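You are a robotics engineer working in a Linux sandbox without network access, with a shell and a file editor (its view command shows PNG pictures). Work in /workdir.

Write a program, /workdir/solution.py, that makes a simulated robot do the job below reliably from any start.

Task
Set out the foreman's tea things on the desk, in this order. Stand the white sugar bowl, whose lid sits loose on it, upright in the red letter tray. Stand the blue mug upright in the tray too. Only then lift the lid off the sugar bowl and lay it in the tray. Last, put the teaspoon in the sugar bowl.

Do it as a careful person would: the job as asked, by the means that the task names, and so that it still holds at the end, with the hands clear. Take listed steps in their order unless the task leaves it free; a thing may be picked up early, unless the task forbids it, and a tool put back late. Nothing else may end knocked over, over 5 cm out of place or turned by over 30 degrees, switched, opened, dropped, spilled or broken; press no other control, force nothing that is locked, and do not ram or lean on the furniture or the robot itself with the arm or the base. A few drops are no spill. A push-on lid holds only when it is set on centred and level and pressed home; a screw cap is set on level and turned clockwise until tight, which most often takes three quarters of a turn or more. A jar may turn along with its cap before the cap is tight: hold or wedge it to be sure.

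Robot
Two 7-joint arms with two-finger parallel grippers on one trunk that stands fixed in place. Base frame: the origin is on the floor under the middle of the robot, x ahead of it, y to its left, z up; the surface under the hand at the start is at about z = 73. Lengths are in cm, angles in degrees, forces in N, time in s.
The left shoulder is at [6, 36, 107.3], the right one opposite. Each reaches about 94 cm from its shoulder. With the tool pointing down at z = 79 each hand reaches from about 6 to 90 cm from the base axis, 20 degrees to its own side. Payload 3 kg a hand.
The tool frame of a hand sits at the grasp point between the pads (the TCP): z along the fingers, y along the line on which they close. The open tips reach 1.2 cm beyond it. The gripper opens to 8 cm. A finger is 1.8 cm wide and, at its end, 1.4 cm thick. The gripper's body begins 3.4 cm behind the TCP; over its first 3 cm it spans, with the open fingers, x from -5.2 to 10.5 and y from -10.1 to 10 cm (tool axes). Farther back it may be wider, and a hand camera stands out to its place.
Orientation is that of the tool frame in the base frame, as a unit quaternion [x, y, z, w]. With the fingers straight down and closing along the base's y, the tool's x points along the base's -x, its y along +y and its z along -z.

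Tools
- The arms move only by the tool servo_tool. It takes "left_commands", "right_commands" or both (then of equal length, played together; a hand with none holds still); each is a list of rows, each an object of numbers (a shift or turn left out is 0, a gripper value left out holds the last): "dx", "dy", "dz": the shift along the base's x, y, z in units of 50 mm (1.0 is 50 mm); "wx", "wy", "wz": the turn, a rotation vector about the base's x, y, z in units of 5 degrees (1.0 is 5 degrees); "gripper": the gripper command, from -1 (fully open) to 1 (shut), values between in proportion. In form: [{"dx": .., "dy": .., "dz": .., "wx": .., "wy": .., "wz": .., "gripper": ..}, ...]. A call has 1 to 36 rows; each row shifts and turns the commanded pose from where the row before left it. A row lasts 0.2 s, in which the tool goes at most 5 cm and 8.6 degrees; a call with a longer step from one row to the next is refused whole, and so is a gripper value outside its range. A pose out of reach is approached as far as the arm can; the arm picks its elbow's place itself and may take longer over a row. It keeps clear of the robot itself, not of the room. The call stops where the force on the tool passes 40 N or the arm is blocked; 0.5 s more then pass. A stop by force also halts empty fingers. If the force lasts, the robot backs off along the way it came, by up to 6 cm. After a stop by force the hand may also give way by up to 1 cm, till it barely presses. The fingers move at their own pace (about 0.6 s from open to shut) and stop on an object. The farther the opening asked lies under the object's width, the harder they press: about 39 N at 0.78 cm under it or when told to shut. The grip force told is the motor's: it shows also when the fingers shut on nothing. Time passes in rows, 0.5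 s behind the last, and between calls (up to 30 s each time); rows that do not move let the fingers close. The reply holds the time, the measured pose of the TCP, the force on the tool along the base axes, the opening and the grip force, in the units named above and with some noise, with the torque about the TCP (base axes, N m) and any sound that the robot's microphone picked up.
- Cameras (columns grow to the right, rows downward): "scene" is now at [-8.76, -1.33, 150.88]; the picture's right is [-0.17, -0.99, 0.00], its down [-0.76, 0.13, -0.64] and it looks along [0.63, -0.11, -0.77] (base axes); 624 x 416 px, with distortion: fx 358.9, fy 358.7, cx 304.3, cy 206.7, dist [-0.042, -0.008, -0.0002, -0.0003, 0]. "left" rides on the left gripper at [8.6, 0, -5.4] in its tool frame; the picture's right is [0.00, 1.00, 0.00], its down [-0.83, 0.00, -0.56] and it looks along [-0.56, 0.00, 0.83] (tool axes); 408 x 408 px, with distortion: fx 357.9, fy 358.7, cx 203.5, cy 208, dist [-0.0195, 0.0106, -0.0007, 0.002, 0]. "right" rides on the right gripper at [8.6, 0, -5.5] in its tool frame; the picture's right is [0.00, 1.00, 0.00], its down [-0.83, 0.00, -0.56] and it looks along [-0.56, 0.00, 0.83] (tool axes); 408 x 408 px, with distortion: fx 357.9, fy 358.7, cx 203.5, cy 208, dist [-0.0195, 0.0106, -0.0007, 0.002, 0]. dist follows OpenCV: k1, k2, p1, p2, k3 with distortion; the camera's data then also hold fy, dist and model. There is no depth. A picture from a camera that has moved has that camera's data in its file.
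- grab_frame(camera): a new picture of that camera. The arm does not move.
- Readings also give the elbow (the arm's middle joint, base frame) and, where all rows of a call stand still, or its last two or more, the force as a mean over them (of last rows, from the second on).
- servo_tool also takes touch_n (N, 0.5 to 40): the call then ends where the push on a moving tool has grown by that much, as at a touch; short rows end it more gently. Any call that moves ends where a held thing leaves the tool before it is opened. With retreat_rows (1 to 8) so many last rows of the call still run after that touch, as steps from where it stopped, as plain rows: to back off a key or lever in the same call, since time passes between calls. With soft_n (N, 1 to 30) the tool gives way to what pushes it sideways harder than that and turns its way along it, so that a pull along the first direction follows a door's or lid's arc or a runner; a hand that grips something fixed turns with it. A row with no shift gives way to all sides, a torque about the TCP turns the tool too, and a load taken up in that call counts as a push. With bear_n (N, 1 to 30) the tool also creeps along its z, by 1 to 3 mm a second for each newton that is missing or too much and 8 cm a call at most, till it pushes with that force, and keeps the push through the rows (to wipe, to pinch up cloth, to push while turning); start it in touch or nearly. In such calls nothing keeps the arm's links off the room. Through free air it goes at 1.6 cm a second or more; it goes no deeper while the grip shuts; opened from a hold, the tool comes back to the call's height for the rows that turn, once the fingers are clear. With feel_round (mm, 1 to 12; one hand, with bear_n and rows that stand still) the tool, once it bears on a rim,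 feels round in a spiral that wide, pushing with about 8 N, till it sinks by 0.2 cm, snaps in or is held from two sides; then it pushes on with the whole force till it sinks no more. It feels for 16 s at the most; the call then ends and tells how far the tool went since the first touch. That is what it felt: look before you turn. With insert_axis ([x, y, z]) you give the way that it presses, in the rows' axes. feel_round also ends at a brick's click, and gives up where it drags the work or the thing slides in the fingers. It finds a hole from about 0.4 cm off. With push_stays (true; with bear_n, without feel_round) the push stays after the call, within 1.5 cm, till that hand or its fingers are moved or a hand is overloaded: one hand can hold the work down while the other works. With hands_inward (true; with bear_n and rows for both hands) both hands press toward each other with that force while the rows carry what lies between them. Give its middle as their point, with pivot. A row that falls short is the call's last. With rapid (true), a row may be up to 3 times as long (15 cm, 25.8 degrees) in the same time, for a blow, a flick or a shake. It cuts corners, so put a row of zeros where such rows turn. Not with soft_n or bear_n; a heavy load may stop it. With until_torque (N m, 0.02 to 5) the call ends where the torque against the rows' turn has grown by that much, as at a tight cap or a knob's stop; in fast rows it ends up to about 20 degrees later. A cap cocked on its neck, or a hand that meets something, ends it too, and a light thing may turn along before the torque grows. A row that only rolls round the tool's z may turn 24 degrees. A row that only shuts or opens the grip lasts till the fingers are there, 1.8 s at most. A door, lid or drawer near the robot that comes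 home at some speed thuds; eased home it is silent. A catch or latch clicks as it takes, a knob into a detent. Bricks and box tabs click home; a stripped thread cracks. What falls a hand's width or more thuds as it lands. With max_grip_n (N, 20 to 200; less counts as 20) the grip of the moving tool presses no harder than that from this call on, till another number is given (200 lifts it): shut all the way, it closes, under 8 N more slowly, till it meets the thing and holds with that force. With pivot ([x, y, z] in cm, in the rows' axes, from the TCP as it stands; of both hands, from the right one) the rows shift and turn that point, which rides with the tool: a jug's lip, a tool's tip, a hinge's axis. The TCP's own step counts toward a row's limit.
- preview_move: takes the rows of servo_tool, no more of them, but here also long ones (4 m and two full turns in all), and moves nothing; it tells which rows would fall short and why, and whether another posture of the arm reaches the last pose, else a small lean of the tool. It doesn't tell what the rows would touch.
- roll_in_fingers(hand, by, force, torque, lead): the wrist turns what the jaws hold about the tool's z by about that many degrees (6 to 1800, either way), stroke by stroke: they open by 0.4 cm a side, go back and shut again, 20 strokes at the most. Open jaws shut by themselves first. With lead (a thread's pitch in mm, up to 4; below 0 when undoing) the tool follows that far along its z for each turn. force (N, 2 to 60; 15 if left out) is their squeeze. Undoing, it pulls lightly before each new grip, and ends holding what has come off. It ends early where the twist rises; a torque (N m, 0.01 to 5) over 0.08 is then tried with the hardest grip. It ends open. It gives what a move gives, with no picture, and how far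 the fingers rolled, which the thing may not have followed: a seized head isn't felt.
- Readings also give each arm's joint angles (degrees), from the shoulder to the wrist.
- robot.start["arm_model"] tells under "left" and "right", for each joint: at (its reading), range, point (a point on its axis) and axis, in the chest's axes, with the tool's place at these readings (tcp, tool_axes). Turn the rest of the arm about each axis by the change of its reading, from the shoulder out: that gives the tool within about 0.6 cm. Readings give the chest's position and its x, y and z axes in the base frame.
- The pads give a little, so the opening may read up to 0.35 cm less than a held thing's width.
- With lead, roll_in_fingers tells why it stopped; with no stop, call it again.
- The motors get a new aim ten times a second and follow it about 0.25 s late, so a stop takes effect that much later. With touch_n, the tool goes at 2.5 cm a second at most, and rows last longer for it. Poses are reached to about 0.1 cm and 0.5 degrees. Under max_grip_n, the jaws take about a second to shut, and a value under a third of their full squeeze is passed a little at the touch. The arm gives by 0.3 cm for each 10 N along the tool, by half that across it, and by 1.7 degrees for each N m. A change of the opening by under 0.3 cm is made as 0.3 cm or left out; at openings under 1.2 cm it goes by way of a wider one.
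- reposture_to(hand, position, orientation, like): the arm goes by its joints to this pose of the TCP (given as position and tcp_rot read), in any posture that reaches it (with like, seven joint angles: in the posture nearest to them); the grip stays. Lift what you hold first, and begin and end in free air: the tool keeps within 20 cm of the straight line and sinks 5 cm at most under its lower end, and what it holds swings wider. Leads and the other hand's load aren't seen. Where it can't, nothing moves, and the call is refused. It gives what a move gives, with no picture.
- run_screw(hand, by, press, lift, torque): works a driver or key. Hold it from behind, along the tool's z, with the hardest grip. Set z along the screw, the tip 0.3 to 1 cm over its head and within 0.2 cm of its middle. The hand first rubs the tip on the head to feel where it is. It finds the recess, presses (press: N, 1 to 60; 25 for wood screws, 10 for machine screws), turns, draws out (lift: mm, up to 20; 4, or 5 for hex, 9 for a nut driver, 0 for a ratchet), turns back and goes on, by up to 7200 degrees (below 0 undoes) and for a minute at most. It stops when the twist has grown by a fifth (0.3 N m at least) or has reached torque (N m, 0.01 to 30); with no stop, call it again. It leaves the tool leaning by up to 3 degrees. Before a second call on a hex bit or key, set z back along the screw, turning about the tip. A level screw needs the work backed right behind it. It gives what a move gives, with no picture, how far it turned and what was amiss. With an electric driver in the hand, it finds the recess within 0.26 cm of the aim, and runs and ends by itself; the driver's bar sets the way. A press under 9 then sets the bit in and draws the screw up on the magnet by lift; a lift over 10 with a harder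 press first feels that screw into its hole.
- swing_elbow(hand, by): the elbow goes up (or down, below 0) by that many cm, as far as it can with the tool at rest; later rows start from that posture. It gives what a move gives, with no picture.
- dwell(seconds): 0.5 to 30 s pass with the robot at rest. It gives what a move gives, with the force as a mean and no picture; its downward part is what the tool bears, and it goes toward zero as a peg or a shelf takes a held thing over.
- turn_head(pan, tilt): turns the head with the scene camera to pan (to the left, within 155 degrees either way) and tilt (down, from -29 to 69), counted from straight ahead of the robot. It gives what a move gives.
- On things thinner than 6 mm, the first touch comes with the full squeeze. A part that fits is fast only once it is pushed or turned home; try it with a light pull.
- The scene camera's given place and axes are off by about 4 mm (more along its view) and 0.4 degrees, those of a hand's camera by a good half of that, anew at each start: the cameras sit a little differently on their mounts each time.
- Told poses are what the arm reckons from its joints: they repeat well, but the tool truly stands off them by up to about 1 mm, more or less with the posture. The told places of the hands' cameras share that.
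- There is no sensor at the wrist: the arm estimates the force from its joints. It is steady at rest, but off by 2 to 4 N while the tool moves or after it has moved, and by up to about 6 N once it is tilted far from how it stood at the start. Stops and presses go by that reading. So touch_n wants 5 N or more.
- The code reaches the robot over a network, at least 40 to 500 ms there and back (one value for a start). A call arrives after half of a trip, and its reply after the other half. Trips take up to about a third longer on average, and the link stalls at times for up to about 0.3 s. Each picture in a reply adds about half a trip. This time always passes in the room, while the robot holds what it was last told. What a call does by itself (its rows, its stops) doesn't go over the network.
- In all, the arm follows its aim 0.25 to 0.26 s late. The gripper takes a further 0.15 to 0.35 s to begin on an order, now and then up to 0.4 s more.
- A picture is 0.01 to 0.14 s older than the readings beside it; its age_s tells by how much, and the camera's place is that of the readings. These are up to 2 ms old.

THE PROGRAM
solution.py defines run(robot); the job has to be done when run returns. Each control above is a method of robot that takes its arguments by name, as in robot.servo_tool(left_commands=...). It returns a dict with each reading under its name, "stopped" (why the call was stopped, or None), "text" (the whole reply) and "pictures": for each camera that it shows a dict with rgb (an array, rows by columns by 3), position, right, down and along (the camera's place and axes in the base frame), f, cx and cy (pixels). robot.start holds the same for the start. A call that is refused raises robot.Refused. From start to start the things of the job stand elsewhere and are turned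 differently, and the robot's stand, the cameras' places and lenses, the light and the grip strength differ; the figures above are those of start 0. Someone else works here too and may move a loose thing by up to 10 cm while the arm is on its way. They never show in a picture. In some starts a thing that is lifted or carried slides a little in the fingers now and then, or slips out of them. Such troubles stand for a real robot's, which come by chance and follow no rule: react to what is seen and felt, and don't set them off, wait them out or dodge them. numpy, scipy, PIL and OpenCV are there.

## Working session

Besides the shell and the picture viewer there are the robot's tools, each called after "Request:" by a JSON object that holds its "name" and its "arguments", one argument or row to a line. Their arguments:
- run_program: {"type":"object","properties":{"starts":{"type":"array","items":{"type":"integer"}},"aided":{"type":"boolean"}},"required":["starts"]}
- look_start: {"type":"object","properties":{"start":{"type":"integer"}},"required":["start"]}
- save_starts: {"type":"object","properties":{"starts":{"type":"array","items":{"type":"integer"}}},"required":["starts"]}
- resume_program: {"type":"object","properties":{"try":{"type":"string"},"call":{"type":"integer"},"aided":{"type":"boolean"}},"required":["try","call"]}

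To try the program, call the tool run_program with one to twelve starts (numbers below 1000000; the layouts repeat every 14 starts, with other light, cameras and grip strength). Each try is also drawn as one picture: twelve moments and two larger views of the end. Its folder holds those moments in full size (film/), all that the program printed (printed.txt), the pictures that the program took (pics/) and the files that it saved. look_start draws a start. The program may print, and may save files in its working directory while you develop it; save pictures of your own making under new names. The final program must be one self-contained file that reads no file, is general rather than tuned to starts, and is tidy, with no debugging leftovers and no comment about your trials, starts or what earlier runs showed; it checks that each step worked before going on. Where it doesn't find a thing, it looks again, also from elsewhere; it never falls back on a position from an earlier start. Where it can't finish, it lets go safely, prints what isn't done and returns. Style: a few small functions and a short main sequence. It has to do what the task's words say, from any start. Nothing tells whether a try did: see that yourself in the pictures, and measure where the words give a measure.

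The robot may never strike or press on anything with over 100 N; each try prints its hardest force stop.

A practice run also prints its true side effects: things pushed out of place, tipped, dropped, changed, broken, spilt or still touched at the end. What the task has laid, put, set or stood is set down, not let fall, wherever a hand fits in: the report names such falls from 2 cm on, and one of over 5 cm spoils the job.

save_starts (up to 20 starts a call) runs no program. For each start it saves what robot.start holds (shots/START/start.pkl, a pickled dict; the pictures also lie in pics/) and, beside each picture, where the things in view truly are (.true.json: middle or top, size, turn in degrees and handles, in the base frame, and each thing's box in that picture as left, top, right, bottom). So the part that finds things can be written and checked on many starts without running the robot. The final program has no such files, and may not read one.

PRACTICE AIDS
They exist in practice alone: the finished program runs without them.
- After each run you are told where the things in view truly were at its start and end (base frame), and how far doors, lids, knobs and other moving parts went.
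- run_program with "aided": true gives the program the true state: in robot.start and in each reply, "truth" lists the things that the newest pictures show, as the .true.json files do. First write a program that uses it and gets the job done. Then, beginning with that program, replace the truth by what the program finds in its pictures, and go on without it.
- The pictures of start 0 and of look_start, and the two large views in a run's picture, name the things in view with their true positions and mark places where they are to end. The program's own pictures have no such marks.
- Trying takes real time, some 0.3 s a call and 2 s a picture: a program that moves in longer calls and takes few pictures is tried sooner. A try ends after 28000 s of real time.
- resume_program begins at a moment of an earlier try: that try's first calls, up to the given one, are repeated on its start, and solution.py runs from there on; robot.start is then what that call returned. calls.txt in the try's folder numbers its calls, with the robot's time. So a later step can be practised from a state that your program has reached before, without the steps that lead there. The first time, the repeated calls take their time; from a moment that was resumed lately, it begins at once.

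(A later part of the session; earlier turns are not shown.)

```bash
cd /workdir; cat src/c_hands.py src/d_plan.py
```

```text
# ---------------------------------------------------------------- the hands

DOWN = Rotation.from_euler("y", 180, degrees=True)
PAD_TIP, PAD_HALF_WIDTH = np.array([0.9, 0, 1.2]), 0.87
HAND_BODY = [block((-3.1, 3.1), (-10.3, 10.3), (-10.5, -3.4)), block((-5.2, -3), (-2, 2), (-8.3, -4.5)),
             block((3, 8), (-2.2, 2.2), (-9, -6)), block((8, 10.5), (-2.2, 2.2), (-8, -4.9)),
             block((-4.5, 4.5), (-4.5, 4.5), (-30, -11))]


def rotation(poses):
    return Rotation.from_euler("ZYX", poses[..., 3:] * (1, -1, 1), degrees=True) * DOWN


def angles(turn):
    """The yaw, tilt and roll of a hand with that rotation."""
    return (turn * DOWN.inv()).as_euler("ZYX", degrees=True) * (1, -1, 1)


def placed(points, poses):
    """Points of the tool frame in the base frame, for one pose or a list of them."""
    return points @ rotation(poses).inv().as_matrix() + poses[..., None, :3]


def fingers(opening):
    return [block((-half, half), (side * opening / 2, side * (opening / 2 + thick)), span)
            for side in (-1, 1) for half, thick, span in ((0.9, 1.8, (-1, 1.2)), (1.1, 2.9, (-3.4, -1)))]


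def hand_points(opening):
    """Points that fill the hand and the room that its fingers sweep, in the tool frame."""
    swept = [np.vstack(fingers(opening)[i::2]) for i in (0, 1)]
    spans = [zip(part.min(0), part.max(0), (1.6, 1.6, 7)) for part in swept + HAND_BODY]
    return np.vstack([block(*(np.linspace(a, b, int((b - a) / gap) + 2) for a, b, gap in span)) for span in spans])


def raised(poses, by):
    return poses + (0, 0, by, 0, 0, 0)


def backed(poses, by):
    """The poses shifted level towards the camera's side."""
    return np.concatenate([poses[..., :3] + turned((-by, 0, 0), poses[..., 3]), poses[..., 3:]], -1)


def withdrawn(pose, by):
    """The pose drawn back along the fingers."""
    return np.r_[placed(np.array([[0, 0, -by]]), pose)[0], pose[3:]]


def apart(poses, pose):
    """How unlike the poses are but for their height; below 1 they count as the same."""
    gap = np.abs(poses - pose)
    return np.hypot(gap[..., 0], gap[..., 1]) / 2 + gap[..., 3:].sum(-1) / 20


def in_steps(corners, step):
    """Poses along the corners, at most that many cm and 7 degrees apart."""
    poses = [corners[0]]
    for a, b in zip(corners, corners[1:]):
        count = max(np.linalg.norm((b - a)[:3]) / step, np.abs(b - a)[3:].sum() / 7)
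        poses += list(np.linspace(a, b, int(np.ceil(count - 1e-6)) + 1)[1:])
    return np.array(poses)


class Hand:
    """One arm with its gripper and camera; load holds the parts of what it carries."""

    def __init__(self, robot, name):
        self.robot, self.name, self.side = robot, name, 1 if name == "left" else -1
        self.shoulder = np.array([6, 36 * self.side, 107.3])
        self.rest = np.array([40, 47 * self.side, 108, 0, 0, 0.0])
        self.reading, self.load, self.camera_offset = robot.start, [], np.zeros(3)
        self.pose, self.aim, self.failed = self.measured(), self.rest, []

    @property
    def width(self):
        return self.reading[self.name + "_grip_width"]

    def measured(self):
        turn = Rotation.from_quat(self.reading[self.name + "_tcp_rot"])
        return self.unwound(np.r_[self.reading[self.name + "_position"], angles(turn)])

    def twist(self, poses):
        """How far the wrist is turned from the middle of its range."""
        x, y, _ = np.moveaxis(poses[..., :3] - self.shoulder, -1, 0)
        return poses[..., 3] - np.degrees(np.arctan2(y, x)) + 45 * self.side

    def unwound(self, poses):
        return poses - np.multiply.outer(np.round(self.twist(poses) / 360), (0, 0, 0, 360, 0, 0))

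    def strain(self, poses):
        """A cost for each pose that grows near the arm's limits, and is endless beyond them."""
        axis = rotation(poses).apply((0, 0, 1))
        flange = poses[:, :3] - 20.7 * axis - self.shoulder
        outward = flange - axis * np.sum(flange * axis, 1, keepdims=True)
        wrist = flange - 8.8 * outward / np.linalg.norm(outward, axis=1, keepdims=True)
        span, level = np.linalg.norm(wrist, axis=1), np.linalg.norm(wrist[:, :2], axis=1)
        forearm = np.arccos(np.clip((476 + span ** 2) / (78.6 * span), -1, 1)) - np.arctan2(wrist[:, 2], level)
        tool = np.arctan2(-axis[:, 2], np.sum(axis[:, :2] * wrist[:, :2], 1) / level)
        bend, twist, tilt = np.degrees(tool - forearm) - 12, np.abs(self.twist(poses)), np.hypot(*poses[:, 4:].T)
        cost = ((np.maximum(span - 62, 0) / 4) ** 2 + (np.maximum(18 - bend, 0) / 8) ** 2
                + (twist / 140) ** 4 + twist / 200 + (tilt / 30) ** 4 + tilt / 40)
        return np.where((span < 71.1) & (twist < 152) & (tilt < 54), cost, np.inf)

    def habit(self, poses):
        """A gain for keeping to the pose aimed at, and a cost for poses that went wrong."""
        return 2.5 * np.minimum(apart(poses, self.aim) - 1, 0) + sum(5 * (apart(poses, bad) < 1) for bad in self.failed)

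    def send(self, rows, **options):
        try:
            self.reading = self.robot.servo_tool(**{self.name + "_commands": rows}, **options)
        except self.robot.Refused as refusal:
            return str(refusal)
        return self.reading["stopped"]

    def follow(self, poses, step=4.5, **options):
        """Goes through the poses; tells why it stopped, or None."""
        way = in_steps([self.pose, *poses], step)
        turns = rotation(way)
        rows = [dict(zip(("dx", "dy", "dz", "wx", "wy", "wz"), map(float, np.r_[
            way[i + 1, :3] - way[i, :3], (turns[i + 1] * turns[i].inv()).as_rotvec(degrees=True)] / 5)))
            for i in range(len(way) - 1)]
        for first in range(0, len(rows), 36):
            stopped = self.send(rows[first:first + 36], **options)
            if stopped:
                self.pose = self.measured()
                return stopped
        self.pose = way[-1]
        if np.linalg.norm((self.measured() - self.pose)[:3]) > 0.8:
            self.pose = self.measured()
            return "the arm fell short"
        return None

    def move(self, *poses, step=4.5):
        stopped = self.follow(poses, step)
        if stopped:
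            raise Mishap(stopped)

    def lower(self, pose, step=0.5, touch=6):
        """Lines up over the pose and goes down to it; tells whether a touch ended that. An early one is tried again."""
        self.move(raised(pose, self.pose[2] - pose[2]))
        height = np.inf
        while self.follow([pose], step, touch_n=touch):
            if self.pose[2] < pose[2] + 1.2 or self.pose[2] > height - 0.3:
                return True
            height = self.pose[2]
        return False

    def set_down(self, pose):
        """Goes down to the pose and a little beyond, slowly at the last, until the load stands."""
        return self.lower(raised(pose, 1.6)) or self.lower(raised(pose, -0.8), 0.2)

    def feel_in(self):
        """Lets the load feel its way off a rim into the opening."""
        self.send([{}] * 3, bear_n=8, feel_round=7, insert_axis=[0, 0, -1])
        self.pose = self.measured()

    def raise_elbow(self):
        """Undoes the elbow's drift to the side, which brings the shoulder near its stops."""
        if abs(self.reading[self.name + "_joint angles"][2]) > 15:
            with suppress(self.robot.Refused):
                self.reading = self.robot.swing_elbow(hand=self.name, by=30)

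    def grip(self, opening):
        self.send([{"gripper": float(1 - opening / 4)}, {}, {}, {}])

    def view(self, hide_load=True):
        picture = self.robot.grab_frame(camera=self.name)["pictures"][self.name]
        view, pose = View(picture, self.camera_offset), self.measured()
        view = view.without([placed(part, pose) for part in fingers(self.width)], 14)
        return view.without([placed(part, pose) for part in self.load if hide_load], 18)

    def calibrate(self):
        """Finds where the camera truly sits, from where and how wide it sees the shut pads."""
        before = self.view()
        self.grip(0)
        view = self.view()
        self.grip(8)
        tip = placed(PAD_TIP[None], self.measured())[0]
        pixel, half_width = find_pads(before, view, view.project(tip))
        expected = view.axes @ (tip - view.eye)
        ray = expected / expected[2] + np.r_[(pixel - view.project(tip)) / view.focal, 0]
        self.camera_offset = np.clip(expected - ray * PAD_HALF_WIDTH * view.focal[0] / half_width, -1.5, 1.5)


# ---------------------------------------------------------------- planning

def by_tips(tips, yaw, tilt):
    """The pose that has the middle of the fingertips at that point."""
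    return withdrawn(np.r_[tips, yaw, tilt, 0.0], 1.2)


# The hand's poses on each thing, in the thing's own frame.
HOLDS = {
    "bowl": [by_tips((0, 0, BOWL_SHOULDER + tilt / 150), 0, tilt) for tilt in (0, 10, 20, 28)],
    "lid": [by_tips((0, 0, 2.2 + tilt / 150), 0, tilt) for tilt in (0, 10, 20, 28)],
    "mug": [by_tips(turned((3.7, 0, 6.5 + tilt / 29), at), at + side, tilt)
            for at, side, tilt in product(range(60, 301, 20), (-90, 90), (0, 15, 25, 35, 45, 53))],
    "spoon": [by_tips((along, 0, 0.9 * np.sin(np.radians(abs(tilt)))), flip, tilt)
              for along, flip, tilt in product((-2, 1, -3.5), (0, 180), (0, 22, -30, -40))],
}
# The opening to come with; how far behind the thing the fingers go down; how far they feel
# beyond the grasp for the bowl's shoulder or the desk; the widths of a sound hold; how much
# lower than planned the thing may come to hang; and how far the hand may be turned from a
# hold: a spoon then swings into line as the fingers shut.
Grip = namedtuple("Grip", "opening behind beyond least most sag skews")
GRIPS = {"bowl": Grip(8.0, 2.6, 0.4, 7.72, 8.0, 1.6, range(0, 360, 15)),
         "lid": Grip(4.6, 0, 0, 1.4, 2.3, 1.2, range(0, 360, 15)),
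         "mug": Grip(3.6, 0, 0, 0.2, 1.3, 3.0, [0]),
         "spoon": Grip(8.0, 0, 0.4, 0.07, 1.3, 3.0, [0, -20, 20, -35, 35])}
Move = namedtuple("Move", "cost hand thing grip hold grasp goal release")
RELAY_COST, PUSH_COST = 5.6, 12.0


def holding(name, things):
    """The hand's pose for each of the things (rows) in each of the holds (columns)."""
    holds, turns = np.array(HOLDS[name]), [Rotation.from_matrix(thing.turn()) for thing in things]
    poses = [np.c_[turn.apply(holds[:, :3]) + thing.place, angles(turn * rotation(holds))]
             for thing, turn in zip(things, turns)]
    return np.reshape(poses, (-1, len(holds), 6))


def clearance(heights, points):
    """How high each set of points is, at the least, above what stands under it."""
    return np.min(points[..., 2] - pick(heights, on_grid(points)), axis=-1)


def pose_costs(hand, poses, grip, maps):
    """What each pose costs the hand; maps holds height maps, each with the cost of running into it."""
    listed = hand.unwound(poses.reshape(-1, 6))
    if not len(listed):
        return poses[..., 0]
    costs = hand.strain(listed) + hand.habit(listed)
    body = hand_points(grip.opening)
    for by, batch in product({0, grip.behind}, range(0, len(listed), 1000)):
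        near = batch + np.flatnonzero(np.isfinite(costs[batch:batch + 1000]))
        if len(near):
            points = placed(body, backed(listed[near], by))
            costs[near] += sum(np.where(clearance(heights, points) > 0.4, 0, cost) for cost, heights in maps)
    return costs.reshape(poses.shape[:-1])


def grasps(thing, heights):
    """Poses to take the thing in, for each skew (rows) and hold (columns), and what they cost."""
    skews = np.array(GRIPS[thing.name].skews, float)[:, None]
    poses = holding(thing.name, [thing]) + skews[..., None] * (0, 0, 0, 1, 0, 0)
    if thing.name != "spoon":
        return poses, 0.0
    pivots = poses[..., None, :3]
    swung = turned(thing.points() - pivots, skews[..., None]) + pivots
    low_end = np.maximum(-2.7 - np.array(HOLDS["spoon"])[:, 0], 0)
    return poses, np.where((clearance(heights, swung) > 0) | (skews == 0), (skews / 25) ** 2 + 1.5 * low_end, np.inf)


def lying_at(shape, places, heights):
    """The shape at each of the places in a number of turns, wherever it has room."""
    things = [Thing(shape, place, turn) for place, turn in product(places, range(0, 360, 20))]
    return [thing for thing in things if clearance(heights, thing.points()) > 0]


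def tray_goals(thing, desk):
    """Free places in the tray with their costs: best in a corner and well away from what stands there."""
    tray, is_lid = desk.things["tray"], thing.name == "lid"
    others = [other.place for other in desk.others(thing.name, "tray")]
    spots = product((-6, -3, 0, 3, 6), range(-10, 11, 4)) if is_lid else product((-5.4, 0, 5.4), (-9.6, 0, 9.6))
    places = [tray.place + turned((x, y, TRAY_FLOOR - DESK), tray.yaw) for x, y in spots]

    def cost(place):
        crowding = sum(max(15 - np.linalg.norm((place - other)[:2]), 0) for other in others) / 5
        return crowding + (not is_lid) * (11 - np.linalg.norm((place - tray.place)[:2])) / 3

    goals = lying_at(thing.shape, places, desk.heights(1.8, thing.name))
    return goals, [cost(goal.place) for goal in goals]


def bowl_goals(desk):
    """The spoon leaning steeply in the bowl, with its tip a little past the middle of the bottom."""
    spoons = [Thing("spoon", np.zeros(3), yaw, 56) for yaw in range(0, 360, 15)]
    return [replace(spoon, place=desk.things["bowl"].place + turned((1.0, 0, 0.8), spoon.yaw)
                    - spoon.turn() @ (7, 0, 0.9)) for spoon in spoons], [0.0] * len(spoons)


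def goals_of(thing, desk):
    """Where the thing is to go, with costs; a lid that is off before its time goes back on the bowl."""
    if thing.name == "spoon":
        return bowl_goals(desk)
    if thing.name == "lid" and desk.steps_left()[0] != "lid":
        seats = [replace(lid_on(desk.things["bowl"]), yaw=yaw) for yaw in range(0, 360, 15)]
        return seats, [0.0] * len(seats)
    return tray_goals(thing, desk)


def relay_stops(thing, desk):
    """Places on the bare desk from where the thing could be taken anew."""
    spots = sorted(product((9, 15, 21), range(-42, 43, 7)), key=lambda spot: np.hypot(2 * spot[0] - 18, spot[1]))
    places = [np.array([desk.front() + x, y, DESK]) for x, y in spots]
    stops = lying_at(thing.shape, places, desk.heights(4, thing.name))
    return stops[:210:4] if thing.name == "mug" else stops[:240]


def push_aside(spoon, desk, hands, maps):
    """A move without a hold: the fingers push the spoon sideways, to where there is more room round it."""
    crowded = np.float32(desk.heights(11, "spoon") > DESK) + (GRID[..., 0] < desk.front() + 4)
    moves, grip = [], GRIPS["spoon"]._replace(opening=3.0)
    maps = [maps[0], (3.0, maps[1][1]), (np.inf, desk.heights(0.25, "spoon"))]
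    tilts, slants = (0, 15, 25, -20, -35, -48), range(-40, 41, 10)
    for hand, side, flip, tilt, slant in product(hands, (-1, 1), (-90, 90), tilts, slants):
        ahead = turned((0, side, 0), spoon.yaw + slant)
        middle = spoon.place + turned((-0.4, 0, 0.9 * np.sin(np.radians(abs(tilt)))), spoon.yaw)
        way = hand.unwound(np.array([by_tips(middle + by * ahead, spoon.yaw + slant + flip, tilt)
                                     for by in (-1.7 - abs(slant) / 22, 2, 6)]))
        goal = spoon.shifted(*7 * ahead[:2], slant)
        if clearance(maps[2][1], goal.points()) > 0 and goal.place[0] > desk.front() + 4:
            cost = pose_costs(hand, way, grip, maps).mean() + 10 * pick(crowded, on_grid(goal.points())).mean()
            moves.append(Move(cost, hand, spoon, grip, None, way[0], goal, way[-1]))
    return min(moves, key=lambda move: move.cost, default=None)


def releases_of(thing, desk, hands, maps):
    """Where the thing could be set down, the poses for that, and what each hand then pays up to the goal."""
    goals, goal_costs = goals_of(thing, desk)
    ends = goals + relay_stops(thing, desk)
    poses = holding(thing.name, ends)
    costs = np.array([pose_costs(hand, poses, GRIPS[thing.name], maps) for hand in hands])
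    finish = np.min(costs[:, :len(goals)] + np.c_[goal_costs], axis=1, keepdims=True, initial=np.inf)
    onward = np.min(costs[:, len(goals):] + finish, axis=(0, 2)) + RELAY_COST
    lengths = np.array([np.linalg.norm(end.place - thing.place) for end in ends])
    return ends, poses, costs + np.c_[np.r_[goal_costs, onward] + lengths / 40]


def plan(name, desk, hands, held=None):
    """The cheapest next move: straight to the goal or, where that is awkward, first to a handier place."""
    thing, grip = held.thing if held else desk.pieces(name)[name], GRIPS[name]
    if thing.is_toppled and not held:
        grip = grip._replace(behind=-3)
    maps = [(2.0, desk.heights(1.5, name)), (np.inf, desk.heights(0.7, name))]
    starts, swing = grasps(thing, maps[1][1])
    ends, releases, puts = releases_of(thing, desk, hands, maps)
    if held:
        takes = np.full((len(hands), 1, len(HOLDS[name])), np.inf)
        takes[hands.index(held.hand), 0, held.hold] = 0
    else:
        takes = np.array([pose_costs(hand, starts, grip, maps) + swing for hand in hands])
    costs = takes.min(1) + puts.min(1, initial=np.inf)
    side, hold = np.unravel_index(np.argmin(costs), costs.shape)
    hand, skew, end = hands[side], np.argmin(takes[side, :, hold]), np.argmin(puts[side, :, hold])
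    move = Move(costs[side, hold], hand, thing, grip, hold, hand.unwound(starts[skew, hold]),
                ends[end], hand.unwound(releases[end, hold]))
    if name == "spoon" and not held and move.cost > PUSH_COST:
        push = push_aside(thing, desk, hands, maps)
        move = push if push and push.cost + PUSH_COST < move.cost else move
    if np.isinf(move.cost):
        raise Mishap("there is no room for the hand")
    return move


def hazard(hand, way, heights, front):
    """How badly a slip would end along the way: in a long fall, on top of something or near the desk's edge."""
    load = placed(np.vstack(hand.load), way)
    fall = load[..., 2].min(1) - DESK
    onto = np.any(pick(heights, on_grid(load)) > DESK + 2, axis=1)
    edge = np.maximum(front + 11 - load[..., 0].mean(1), 0)
    return np.sum((0.2 + fall / 10) * (1 + 1.5 * onto + edge / 3)) + 100 * np.isinf(hand.strain(way)).any()


def route(hand, end, desk):
    """Poses to the end, or above it, that keep clear of everything, also of a thing that is lost."""
    heights = np.maximum(desk.heights(2.5), DESK + 10 if desk.lost else 0)
    points, step = np.vstack([hand_points(hand.width), *hand.load]), 3.1 if hand.load else 4.0
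    detours = [[], [np.r_[min(pose[0], 66), pose[1:]] for pose in (hand.pose, end)]]
    if hand.load and apart(hand.pose, end) > 6:
        detours.append([np.r_[hand.pose[:3], end[3:]]])
        detours += [[np.r_[x, (hand.pose + share * (end - hand.pose))[1:]]]
                    for x, share in product((64, 70, 76, 82), (0.1, 0.4, 0.7))]
    ways = [in_steps([hand.pose, *detour, end], step) for detour in detours]
    for way in ways:
        need = way[:, 2] + 2.5 - clearance(heights, placed(points, way))
        away = step * np.abs(np.subtract.outer(np.arange(len(way)), np.arange(len(way))))
        way[:, 2] = np.maximum(way[:, 2], np.max(need - np.maximum(away - step, 0), axis=1))
    if hand.load:
        return min(ways, key=lambda way: hazard(hand, way, heights, desk.front()))
    return min(ways, key=lambda way: way[:, 2].max() + len(way) / 2)
```

```bash
cd /workdir; cat src/e_job.py
```

```text
# ---------------------------------------------------------------- the desk and the job

SURVEY = [(54, 45), (54, 15), (54, -10), (54, -35)]
SEARCH = [(66, -20), (44, -15), (44, 25), (64, 5), (66, 35)]
STEPS = {"bowl": "the sugar bowl is not in the tray", "mug": "the mug is not in the tray",
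         "lid": "the lid is not in the tray", "spoon": "the teaspoon is not in the sugar bowl"}


class Desk:
    """What is known of the desk: the things of the job, bare wood and other clutter."""

    def __init__(self):
        self.things, self.lost = {}, dict.fromkeys(("tray", "mug", "bowl", "spoon"))
        self.held, self.dropped, self.is_mapped = None, set(), False
        self.bare, self.covered = np.zeros((2, *GRID.shape[:2]), bool)

    def note(self, thing):
        self.things[thing.name] = thing
        self.lost.pop(thing.name, None)

    def remove(self, name):
        self.things = {other.name: other for other in self.others(name)}

    def forget(self, thing):
        self.remove(thing.name)
        self.lost[thing.name] = thing.place

    def lid_is_off(self):
        return "lid" in self.things or self.held == "lid"

    def pieces(self, *names):
        """The things; where the lid is named and sits on the bowl, these are two."""
        bowl = self.things.get("bowl")
        if "lid" in names and bowl and bowl.shape == "lidded bowl":
            return {**self.things, "bowl": replace(bowl, shape="bowl"), "lid": lid_on(bowl)}
        return self.things

    def others(self, *but):
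        return [thing for name, thing in self.pieces(*but).items() if name not in but]

    def parts(self, *but):
        """The parts of the other things; of the tray only its walls."""
        return [part for thing in self.others(*but)
                for part in (closed_walls(thing) if thing.shape == "tray" else thing.parts())]

    def front(self):
        """The x of the desk's front edge."""
        return np.median(GRID[np.argmax(self.bare, axis=0), 0, 0][self.bare.any(0)]) if self.bare.any() else 0

    def clutter(self, margin=1.5):
        """A map of the ground that is taken up by what isn't part of the job, with a margin."""
        taken = np.uint8(self.covered & ~self.bare & (GRID[..., 0] > self.front() + 3) | (GRID[..., 0] > 102))
        return cv2.dilate(cv2.erode(taken, disc(2 / CELL)), disc((2 + margin) / CELL))

    def could_be(self, thing):
        """Whether the thing would be on the desk and out of the clutter, whose edges may look like it."""
        clutter = self.clutter(4.5 if thing.shape == "spoon" else 1.5)
        return thing.place[0] > self.front() + 1 and pick(clutter, on_grid(thing.points())).mean() < 0.5

    def heights(self, margin, *but):
        """A height map of the other things, widened by the margin; clutter counts as tall."""
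        heights = np.full(GRID.shape[:2], DESK - 0.6, np.float32)
        for part in sorted(self.parts(*but), key=lambda part: part[:, 2].max()):
            fill(heights, on_grid(part), part[:, 2].max())
        return np.maximum(cv2.dilate(heights, disc(margin / CELL)), self.clutter() * np.float32(DESK + 35))

    def note_ground(self, view, clutter=False):
        """Notes what is bare wood and what is not; the spoon is too narrow to pass for clutter."""
        clear = view.without([part for thing in self.others("spoon") for part in thing.parts()], 8).clear
        self.bare |= view.flatten(view.colours["wood"] * clear, DESK) > 0.9
        self.covered |= clutter & (view.flatten((1 - view.colours["wood"]) * clear, DESK) > 0.9)

    def screens(self, view, name):
        """The parts that may hide the thing in the view; the tray's slots could also pass for a spoon."""
        if name == "spoon":
            return self.parts(name)
        tray, thing = self.things.get("tray"), self.things.get(name)
        walls = walls_between(tray, view.eye, thing.place) if tray and thing and name != "tray" else []
        return self.parts(name, "tray") + walls

    def track(self, view, name, share):
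        """Fits the thing anew where that share of it should be in sight, and forgets it if it isn't there."""
        view, known = view.without(self.screens(view, name)), self.things.get(name)
        if known and (view.share(known) < share or view.distance(known) > max(45, known.seen_from)):
            return False
        fits = [refine(view, known)] if known else []
        if name == "spoon" or not known or view.quality(fits[0]) < 0.15:
            shape = known.shape if known else "lidded bowl" if name == "bowl" and not self.lid_is_off() else name
            fits += [fit for fit in detect(view, shape, self.things.get("tray"))
                     if not known or np.linalg.norm(fit.place - known.place) < 13]
        if name == "mug" and name in self.dropped:
            fits += toppled_mugs(view, WORK_AREA & (self.clutter() == 0), self.things.get("tray"))
        best = max((fit for fit in fits if view.quality(fit) > 0 and self.could_be(fit)), key=view.score, default=None)
        if best:
            self.note(replace(best, seen_from=view.distance(best)))
        elif known:
            self.forget(known)
        return best is not None

    def check_lid(self, view):
        """Unless the lid is known to be elsewhere, a close look tells whether it is on the bowl."""
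        bowl, view = self.things["bowl"], view.without(self.screens(view, "bowl"))
        if not self.lid_is_off() and view.distance(bowl) < 43 and view.share(bowl) > 0.8:
            self.note(with_true_lid(view, bowl))
            self.lost["lid"] = bowl.place
        if self.things["bowl"].shape != "bowl":
            self.lost.pop("lid", None)

    def spot_spoon_in_bowl(self, view):
        """Whether a look from above shows a handle that sticks out of the bowl, past its rim."""
        bowl, height = self.things.get("bowl"), view.eye[2] - DESK
        if bowl and bowl.shape == "bowl" and view.share(bowl) > 0.7 and view.distance(bowl) < 1.33 * height:
            spoon = leaning_spoon(view, bowl)
            if view.without(bowl.parts()).share(spoon) > 0.3 and view.quality(spoon) > 0:
                self.note(spoon)
                return True
        return False

    def update(self, view, focus=(0, 0, 0)):
        """Brings everything up to date, and what is at the focus even if half hidden; tells what was seen."""
        near = {thing.name for thing in self.others("tray") if np.linalg.norm((thing.place - focus)[:2]) < 5}
        seen = set()
        for name in ("tray", "mug", "bowl", "lid", "spoon"):
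            if name not in {*self.things, *self.lost}:
                continue
            if name == "spoon" and (name in self.lost or self.is_done(name)) and self.spot_spoon_in_bowl(view):
                seen.add(name)
            elif self.track(view, name, 0.35 if name in near else 0.7):
                seen.add(name)
                if name == "bowl":
                    self.check_lid(view)
        self.note_ground(view)
        return seen

    def is_done(self, name):
        thing, tray = self.things.get(name), self.things.get("tray")
        if name == "spoon":
            return thing and thing.pitch > 0
        return thing and tray and in_tray(tray, thing) and name not in self.dropped

    def steps_left(self):
        return [name for name in STEPS if not self.is_done(name)]

    def next_thing(self):
        """What to take next, or None; a lid that is off before its time comes first."""
        name = next(iter(self.steps_left()), None)
        return "lid" if name in ("bowl", "mug") and "lid" in self.things else name


class Job:
    """The two hands at work on the desk."""

    def __init__(self, robot):
        self.hands = {name: Hand(robot, name) for name in ("left", "right")}
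        self.desk, self.busy = Desk(), None

    def go(self, hand, pose):
        hand.move(*route(hand, hand.unwound(pose), self.desk))

    def rest(self, but=None):
        for hand in self.hands.values():
            if hand is not but and apart(hand.pose, hand.rest) > 1:
                hand.aim = hand.rest
                self.go(hand, hand.rest)
                hand.raise_elbow()

    def travel(self, hand, pose):
        self.rest(but=hand)
        self.go(hand, pose)

    def hand_near(self, place):
        return self.hands["left" if place[1] > 0 else "right"]

    def look_from(self, x, y):
        hand = self.hand_near((x, y))
        self.travel(hand, np.array([x, y, DESK + 43, 0, 0, 0]))
        hand.raise_elbow()
        view = hand.view()
        self.desk.update(view)
        return view

    def look_at(self, hand, place):
        x, y, _ = place - hand.shoulder
        yaw = np.degrees(np.arctan2(y, x))
        over = hand.shoulder + turned((min(np.hypot(x, y) - 7, 72), 0, 0), yaw)
        self.travel(hand, np.r_[over[:2], DESK + 25, yaw, 0, 0])
        return self.desk.update(hand.view())

    def survey(self):
        """Maps the whole desk."""
        views = [self.look_from(*spot) for spot in SURVEY]
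        self.search()
        for view in views:
            self.desk.note_ground(view, clutter=True)
        self.desk.is_mapped = True
        for thing in self.desk.others():
            if not self.desk.could_be(thing):
                self.desk.forget(thing)

    def search(self):
        """Looks for what is lost: where it last was, then all over the desk."""
        for name, place in list(self.desk.lost.items()):
            if name in self.desk.lost and place is not None:
                self.look_at(self.hand_near(place), place)
        for spot in SURVEY + SEARCH:
            if self.desk.lost:
                self.look_from(*spot)

    def hover(self, name, held=None):
        """Plans the move, goes over its next pose and looks, till the plan holds from close by."""
        looks, ignored = 0, set(self.desk.lost) - {name, "tray", "bowl"}
        for _ in range(10):
            for lost in set(self.desk.lost) - ignored:
                raise Mishap(f"the {lost} is not to be seen")
            move = plan(name, self.desk, list(self.hands.values()), held)
            hand, pose, grip = move.hand, move.release if held else move.grasp, move.grip
            looks *= apart(pose, hand.aim) < 1
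            hand.aim, entry = pose, backed(pose, grip.behind)
            spots = [raised(pose, 2.5)] if held else [withdrawn(entry, 10), raised(entry, 3)]
            if looks == len(spots):
                return move
            self.travel(hand, spots[looks])
            if not held and abs(hand.width - grip.opening) > 0.3:
                hand.grip(grip.opening)
            self.desk.update(hand.view(), (move.goal if held else move.thing).place)
            looks += 1
        raise Mishap("each look changes the plan")

    def push(self):
        """Feels for the desk beside the spoon and pushes the spoon along."""
        move, hand = self.busy, self.busy.hand
        if hand.lower(raised(move.grasp, 0.5), touch=8):
            raise Mishap("the fingers met something")
        hand.lower(raised(move.grasp, -0.4), 0.15)
        start, end = (raised(pose, hand.pose[2] + 0.2 - pose[2]) for pose in (move.grasp, move.release))
        hand.move(start, end, end + (start - end) / 8, step=0.7)
        hand.move(raised(hand.pose, 3))
        self.desk.forget(move.goal)
        self.release()

    def take(self, name):
        """Closes on the thing and lifts it; the opening tells whether the hold is sound."""
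        move = self.busy
        hand, grip, hold = move.hand, move.grip, HOLDS[name][move.hold]
        if hand.lower(raised(backed(move.grasp, grip.behind), grip.beyond), touch=8):
            raise Mishap("the fingers met something")
        hand.move(raised(move.grasp, grip.beyond), step=0.6)
        hand.lower(raised(move.grasp, -grip.beyond), 0.15)
        if hand.pose[2] > move.grasp[2] + 0.3:
            raise Mishap("the fingers did not get low enough")
        hand.grip(grip.most)
        hand.grip(0)
        if not grip.least < hand.width < grip.most:
            raise Mishap("the fingers missed it")
        self.desk.remove(name)
        self.desk.held = name
        hand.load = [rotation(hold).inv().apply(part) for part in Thing(move.thing.shape, -hold[:3]).parts()]
        hand.move(raised(hand.pose, 1.5), step=0.7)
        if not grip.least < hand.width < grip.most:
            raise Mishap("it slid in the fingers")

    def has_lid_alone(self):
        """Whether the bowl has dropped from under its lid: the camera then sees more than its smooth belly."""
        hand = self.busy.hand
        if self.busy.thing.shape != "lidded bowl" or not 7 < hand.width < 7.8:
            return False
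        foot = hand.pose[:3] - turned(HOLDS["bowl"][self.busy.hold][:3], hand.pose[3])
        view = hand.view(hide_load=False).without([rings((3.9, 5.3), (3.9, 6.5)) + foot], 18)
        belly = cv2.erode(view.cover([rings((3.6, 1.5), (4.47, 3.2), (4.3, 4.2)) + foot]), disc(18)) & view.clear
        return cv2.mean(np.abs(view.edges) + (view.colours["red"] > 0), belly)[0] > 0.21

    def put(self, name):
        """Sets the thing down by touch, and looks whether it is there."""
        move = self.hover(name, self.busy)
        hand, grip = move.hand, move.grip
        if self.has_lid_alone():
            raise Mishap("it dropped from under its lid")
        touched = hand.set_down(move.release)
        if hand.width < grip.least * 0.9 or not (touched or name == "spoon"):
            raise Mishap("it slipped out")
        if hand.pose[2] > move.release[2] + grip.sag:
            raise Mishap("it came down on something")
        is_seat = name == "lid" and move.goal.place[2] > DESK + LID_SEAT / 2
        if is_seat and hand.pose[2] > move.release[2] + 0.25:
            hand.feel_in()
        self.busy = self.busy._replace(grip=grip)
        self.release()
        self.desk.dropped.discard(name)
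        placed_thing = replace(self.desk.things["bowl"], shape="lidded bowl") if is_seat else move.goal
        self.desk.note(placed_thing)
        if placed_thing.name not in self.look_at(hand, placed_thing.place):
            self.desk.forget(placed_thing)

    def release(self):
        """Opens the fingers and draws them out the way they came."""
        hand, grip = self.busy.hand, self.busy.grip
        hand.grip(grip.opening)
        hand.load, self.busy, self.desk.held = [], None, None
        out = raised(backed(hand.pose, grip.behind), grip.beyond)
        hand.follow([raised(hand.pose, grip.beyond), out], 0.8)
        hand.follow([raised(out, 7)], 2)

    def put_back(self):
        """Sets what is still in the hand down where it came from; a lid carried off alone goes on the bare desk."""
        hand, pose = self.busy.hand, self.busy.grasp
        if np.linalg.norm((hand.pose - pose)[:3]) < 2.3 and hand.set_down(pose):
            return
        if not self.has_lid_alone():
            self.travel(hand, raised(pose, 2.5))
            if not self.has_lid_alone() and hand.set_down(pose):
                return
        if self.busy.thing.shape == "lidded bowl":
            pose = self.place_for_lid()
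            self.travel(hand, raised(pose, 2.5))
            hand.set_down(pose)

    def place_for_lid(self):
        """Finds the bowl that has dropped from under its lid; gives the pose that sets the lid down clear of it."""
        hand, desk = self.busy.hand, self.desk
        hand.load, desk.held = hand.load[:len(LID_TOP)], "lid"
        desk.lost["bowl"] = (self.busy.grasp[:3] + hand.pose[:3]) / 2
        self.search()
        poses = raised(holding("bowl", relay_stops(self.busy.thing, desk))[:, self.busy.hold], -BOWL_SHOULDER)
        return hand.unwound(poses[np.argmin(pose_costs(hand, poses, self.busy.grip, [(np.inf, desk.heights(2))]))])

    def recover(self, name):
        """After a mishap: lets go safely and leaves the thing to be found and set down anew."""
        for hand in self.hands.values():
            hand.failed.append(hand.aim)
        if not self.busy:
            if name in self.desk.things:
                self.desk.forget(self.desk.things[name])
            return
        hand = self.busy.hand
        if hand.load:
            hand.grip(0)
            if hand.width > self.busy.grip.least / 2:
                with suppress(Mishap):
                    self.put_back()
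        self.desk.dropped.add(name)
        self.desk.forget(Thing(self.desk.held or name, hand.pose[:3]))
        self.release()

    def handle(self, name):
        """Brings the thing to its goal, or to a place from where that is easier."""
        self.busy = self.hover(name)
        if self.busy.hold is None:
            self.push()
        else:
            self.take(name)
            self.put(name)
        for hand in self.hands.values():
            hand.failed.clear()

    def work(self):
        """Does the steps in their order; after a mishap it looks again and takes up the first one that is left."""
        tries = Counter()
        while max(tries.values(), default=0) < 10:
            name = "search"
            try:
                if not self.desk.is_mapped:
                    self.survey()
                elif "tray" in self.desk.things:
                    self.look_from(52, self.desk.things["tray"].place[1])
                self.search()
                name = self.desk.next_thing()
                if not name:
                    return
                self.handle(name)
            except Mishap as mishap:
                print(f"{name}: {mishap}")
                self.recover(name)
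            tries[name] += 1


def run(robot):
    job = Job(robot)
    for hand in job.hands.values():
        hand.calibrate()
    job.work()
    try:
        job.rest()
    except Mishap as mishap:
        print(mishap)
    for name in job.desk.steps_left():
        print("Not done:", STEPS[name])
```

Request:
{"name": "run_program", "arguments": {
  "starts": [0,3,5,8,10,12],
  "aided": true
}}

```text
start 0: the program ran to its end; ended at 533 s after 180 calls; force stops 0; side effects: none; picture: runs/030_start0/film.png
truly, at the start (base frame, cm): sugar bowl middle [73.0, 3.0, 76.2], turned 180.0 degrees; card tray top [68.6, -41.1, 73.4], turned 170.0 degrees; mug middle [66.2, 22.2, 77.7], turned 176.0 degrees; sugar bowl lid middle [73.0, 3.0, 80.6], turned 180.0 degrees; teaspoon middle [65.2, 34.4, 73.7], turned -170.0 degrees; letter tray middle [68.6, -41.1, 76.2], turned 170.0 degrees
truly, at the end (base frame, cm): sugar bowl middle [73.0, 3.0, 76.2], turned 180.0 degrees; card tray top [68.6, -41.1, 73.4], turned 170.0 degrees; mug middle [66.5, -31.4, 78.1], turned -26.0 degrees; sugar bowl lid middle [73.0, 3.0, 80.6], turned 180.0 degrees; teaspoon middle [65.2, 34.4, 73.7], turned -170.0 degrees; letter tray middle [68.6, -41.1, 76.3], turned 170.0 degrees
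truly, parts that move: top foremans desk drawer slides from 0 (shut) to 525 (open) mm: 0 at the start, 0 to 0 on the way, 0 at the end
mug: the mug is not to be seen
mug: the arm fell short
mug: the arm fell short
mug: the arm fell short
mug: the arm fell short
mug: the arm fell short

start 3: the program ran to its end; ended at 256 s after 95 calls; force stops 0; side effects: mug blue tipped; picture: runs/030_start3/film.png
truly, at the start (base frame, cm): sugar bowl middle [73.0, 3.0, 76.2], turned 180.0 degrees; card tray top [71.2, -28.7, 73.4], turned 11.0 degrees; mug middle [61.0, 37.8, 77.7], turned 51.0 degrees; sugar bowl lid middle [73.0, 3.0, 80.6], turned -180.0 degrees; teaspoon middle [62.1, 19.0, 73.7], turned 108.0 degrees; letter tray middle [71.2, -28.7, 76.2], turned 11.0 degrees
truly, at the end (base frame, cm): sugar bowl middle [73.0, 3.0, 76.2], turned 180.0 degrees; card tray top [71.2, -28.7, 73.4], turned 11.0 degrees; mug middle [76.8, 46.6, 76.1], turned 15.0 degrees; sugar bowl lid middle [73.0, 3.0, 80.6], turned -180.0 degrees; teaspoon middle [62.1, 19.0, 73.7], turned 108.0 degrees
mug: there is no room for the hand
mug: there is no room for the hand
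mug: there is no room for the hand
mug: there is no room for the hand
mug: there is no room for the hand
mug: there is no room for the hand
mug: there is no room for the hand
mug: there is no room for the hand
mug: there is no room for the hand
Not done: the mug is not in the tray

start 5: the program ran to its end; ended at 224 s after 94 calls; force stops 0; side effects: none; picture: runs/030_start5/film.png
truly, at the start (base frame, cm): sugar bowl middle [73.0, 3.0, 76.2], turned 180.0 degrees; card tray top [73.7, -16.9, 73.4], turned 87.0 degrees; mug middle [59.6, 11.6, 77.7], turned 85.0 degrees; sugar bowl lid middle [73.0, 3.0, 80.6], turned -180.0 degrees; teaspoon middle [84.6, 9.0, 73.7], turned -91.0 degrees; letter tray middle [73.7, -16.9, 76.2], turned 87.0 degrees
truly, at the end (base frame, cm): sugar bowl middle [73.0, 3.0, 76.2], turned 180.0 degrees; card tray top [73.7, -16.9, 73.4], turned 88.0 degrees; mug middle [65.7, -12.4, 78.1], turned -40.0 degrees; sugar bowl lid middle [73.0, 3.0, 80.6], turned -180.0 degrees; teaspoon middle [84.6, 9.0, 73.7], turned -91.0 degrees
truly, parts that move: monitor power button slides from 0 (shut) to 2 (open) mm: -0 at the start, -0 to -0 on the way, -0 at the end
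mug: the mug is not to be seen

start 8: the program ran to its end; ended at 185 s after 74 calls; force stops 0; side effects: none; picture: runs/030_start8/film.png
truly, at the start (base frame, cm): sugar bowl middle [73.0, 13.0, 76.2], turned 180.0 degrees; card tray top [70.2, -23.0, 73.4], turned -180.0 degrees; mug middle [66.4, 52.6, 77.7], turned 56.0 degrees; sugar bowl lid middle [73.0, 13.0, 80.6], turned -180.0 degrees; teaspoon middle [72.5, 24.5, 73.7], turned 7.0 degrees; letter tray middle [70.2, -23.0, 76.2], turned -180.0 degrees
truly, at the end (base frame, cm): sugar bowl middle [73.0, 13.0, 76.2], turned 180.0 degrees; card tray top [70.2, -23.0, 73.4], turned 180.0 degrees; mug middle [66.0, -14.2, 78.1], turned -27.0 degrees; sugar bowl lid middle [73.0, 13.0, 80.6], turned -180.0 degrees; teaspoon middle [72.5, 24.5, 73.7], turned 7.0 degrees
truly, parts that move: monitor power button slides from 0 (shut) to 2 (open) mm: -0 at the start, -0 to -0 on the way, -0 at the end; top foremans desk drawer slides from 0 (shut) to 525 (open) mm: 0 at the start, 0 to 0 on the way, 0 at the end
mug: the arm fell short

start 10: the program ran to its end; ended at 204 s after 79 calls; force stops 0; side effects: none; picture: runs/030_start10/film.png
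truly, at the start (base frame, cm): sugar bowl middle [73.0, 8.0, 76.2], turned 180.0 degrees; card tray top [67.6, -31.7, 73.4], turned 15.0 degrees; mug middle [92.3, 32.9, 77.7], turned -98.0 degrees; sugar bowl lid middle [73.0, 8.0, 80.6], turned -180.0 degrees; teaspoon middle [58.5, 27.5, 73.7], turned 120.0 degrees; letter tray middle [67.6, -31.7, 76.2], turned 15.0 degrees
truly, at the end (base frame, cm): sugar bowl middle [73.0, 8.0, 76.2], turned 180.0 degrees; card tray top [67.6, -31.7, 73.4], turned 15.0 degrees; mug middle [61.7, -24.7, 78.1], turned -42.0 degrees; sugar bowl lid middle [73.0, 8.0, 80.6], turned -180.0 degrees; teaspoon middle [58.5, 27.5, 73.7], turned 120.0 degrees
truly, parts that move: top foremans desk drawer slides from 0 (shut) to 525 (open) mm: 0 at the start, 0 to 0 on the way, 0 at the end
mug: the mug is not to be seen

start 12: the program ran to its end; ended at 156 s after 68 calls; force stops 0; side effects: none; picture: runs/030_start12/film.png
truly, at the start (base frame, cm): sugar bowl middle [73.0, 8.0, 76.2], turned 180.0 degrees; card tray top [70.1, -26.9, 73.4], turned -149.0 degrees; mug middle [67.7, 40.7, 77.7], turned -16.0 degrees; sugar bowl lid middle [73.0, 8.0, 80.6], turned 180.0 degrees; teaspoon middle [61.4, 23.8, 73.7], turned 109.0 degrees; letter tray middle [70.1, -26.9, 76.2], turned -149.0 degrees
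truly, at the end (base frame, cm): sugar bowl middle [73.0, 8.0, 76.2], turned 180.0 degrees; card tray top [70.1, -26.9, 73.4], turned -149.0 degrees; mug middle [69.4, -19.2, 78.1], turned 90.0 degrees; sugar bowl lid middle [73.0, 8.0, 80.6], turned 180.0 degrees; teaspoon middle [61.4, 23.8, 73.7], turned 109.0 degrees
truly, parts that move: top foremans desk drawer slides from 0 (shut) to 525 (open) mm: 0 at the start, 0 to 0 on the way, 0 at the end; desk phone zero key slides from 0 (shut) to 2 (open) mm: -0 at the start, -0 to -0 on the way, -0 at the end; monitor power button slides from 0 (shut) to 2 (open) mm: -0 at the start, -0 to -0 on the way, -0 at the end; desk phone nine key slides from 0 (shut) to 2 (open) mm: -0 at the start, -0 to -0 on the way, -0 at the end
mug: the arm fell short
```

```bash
cd /workdir; cat dev/lg.sh; ls runs | tail -8; for s in 0 3; do echo "=== $s"; cat runs/030_start$s/printed.txt | cut -c1-220 | head -150; done
```

```text
#!/bin/bash
# compact log view: lg.sh RUN [from [to]] ; A=1 shows all motion rows
f=/workdir/runs/${1/_/_start}/log.txt
awk -v a=${2:-0} -v b=${3:-999} -v all=${A:-0} '/^LOOK/{n=$2} n>=a&&n<=b&&(all||!/^  [0-9]/||/STOP/||/ T /)' $f | sed -e 's/ j=\[[^]]*\]//' -e 's/, /,/g' -e 's/<run_path>.Mishap: //' -e 's/ [0-9.]*s$//' -e 's/the force on the tool changed.*/touch/' -e 's/; the commanded.*//' | cut -c1-190
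028_start61
029_start46
030_start0
030_start10
030_start12
030_start3
030_start5
030_start8
=== 0
mug: the mug is not to be seen
mug: the arm fell short
mug: the arm fell short
mug: the arm fell short
mug: the arm fell short
mug: the arm fell short
=== 3
mug: there is no room for the hand
mug: there is no room for the hand
mug: there is no room for the hand
mug: there is no room for the hand
mug: there is no room for the hand
mug: there is no room for the hand
mug: there is no room for the hand
mug: there is no room for the hand
mug: there is no room for the hand
Not done: the mug is not in the tray
```

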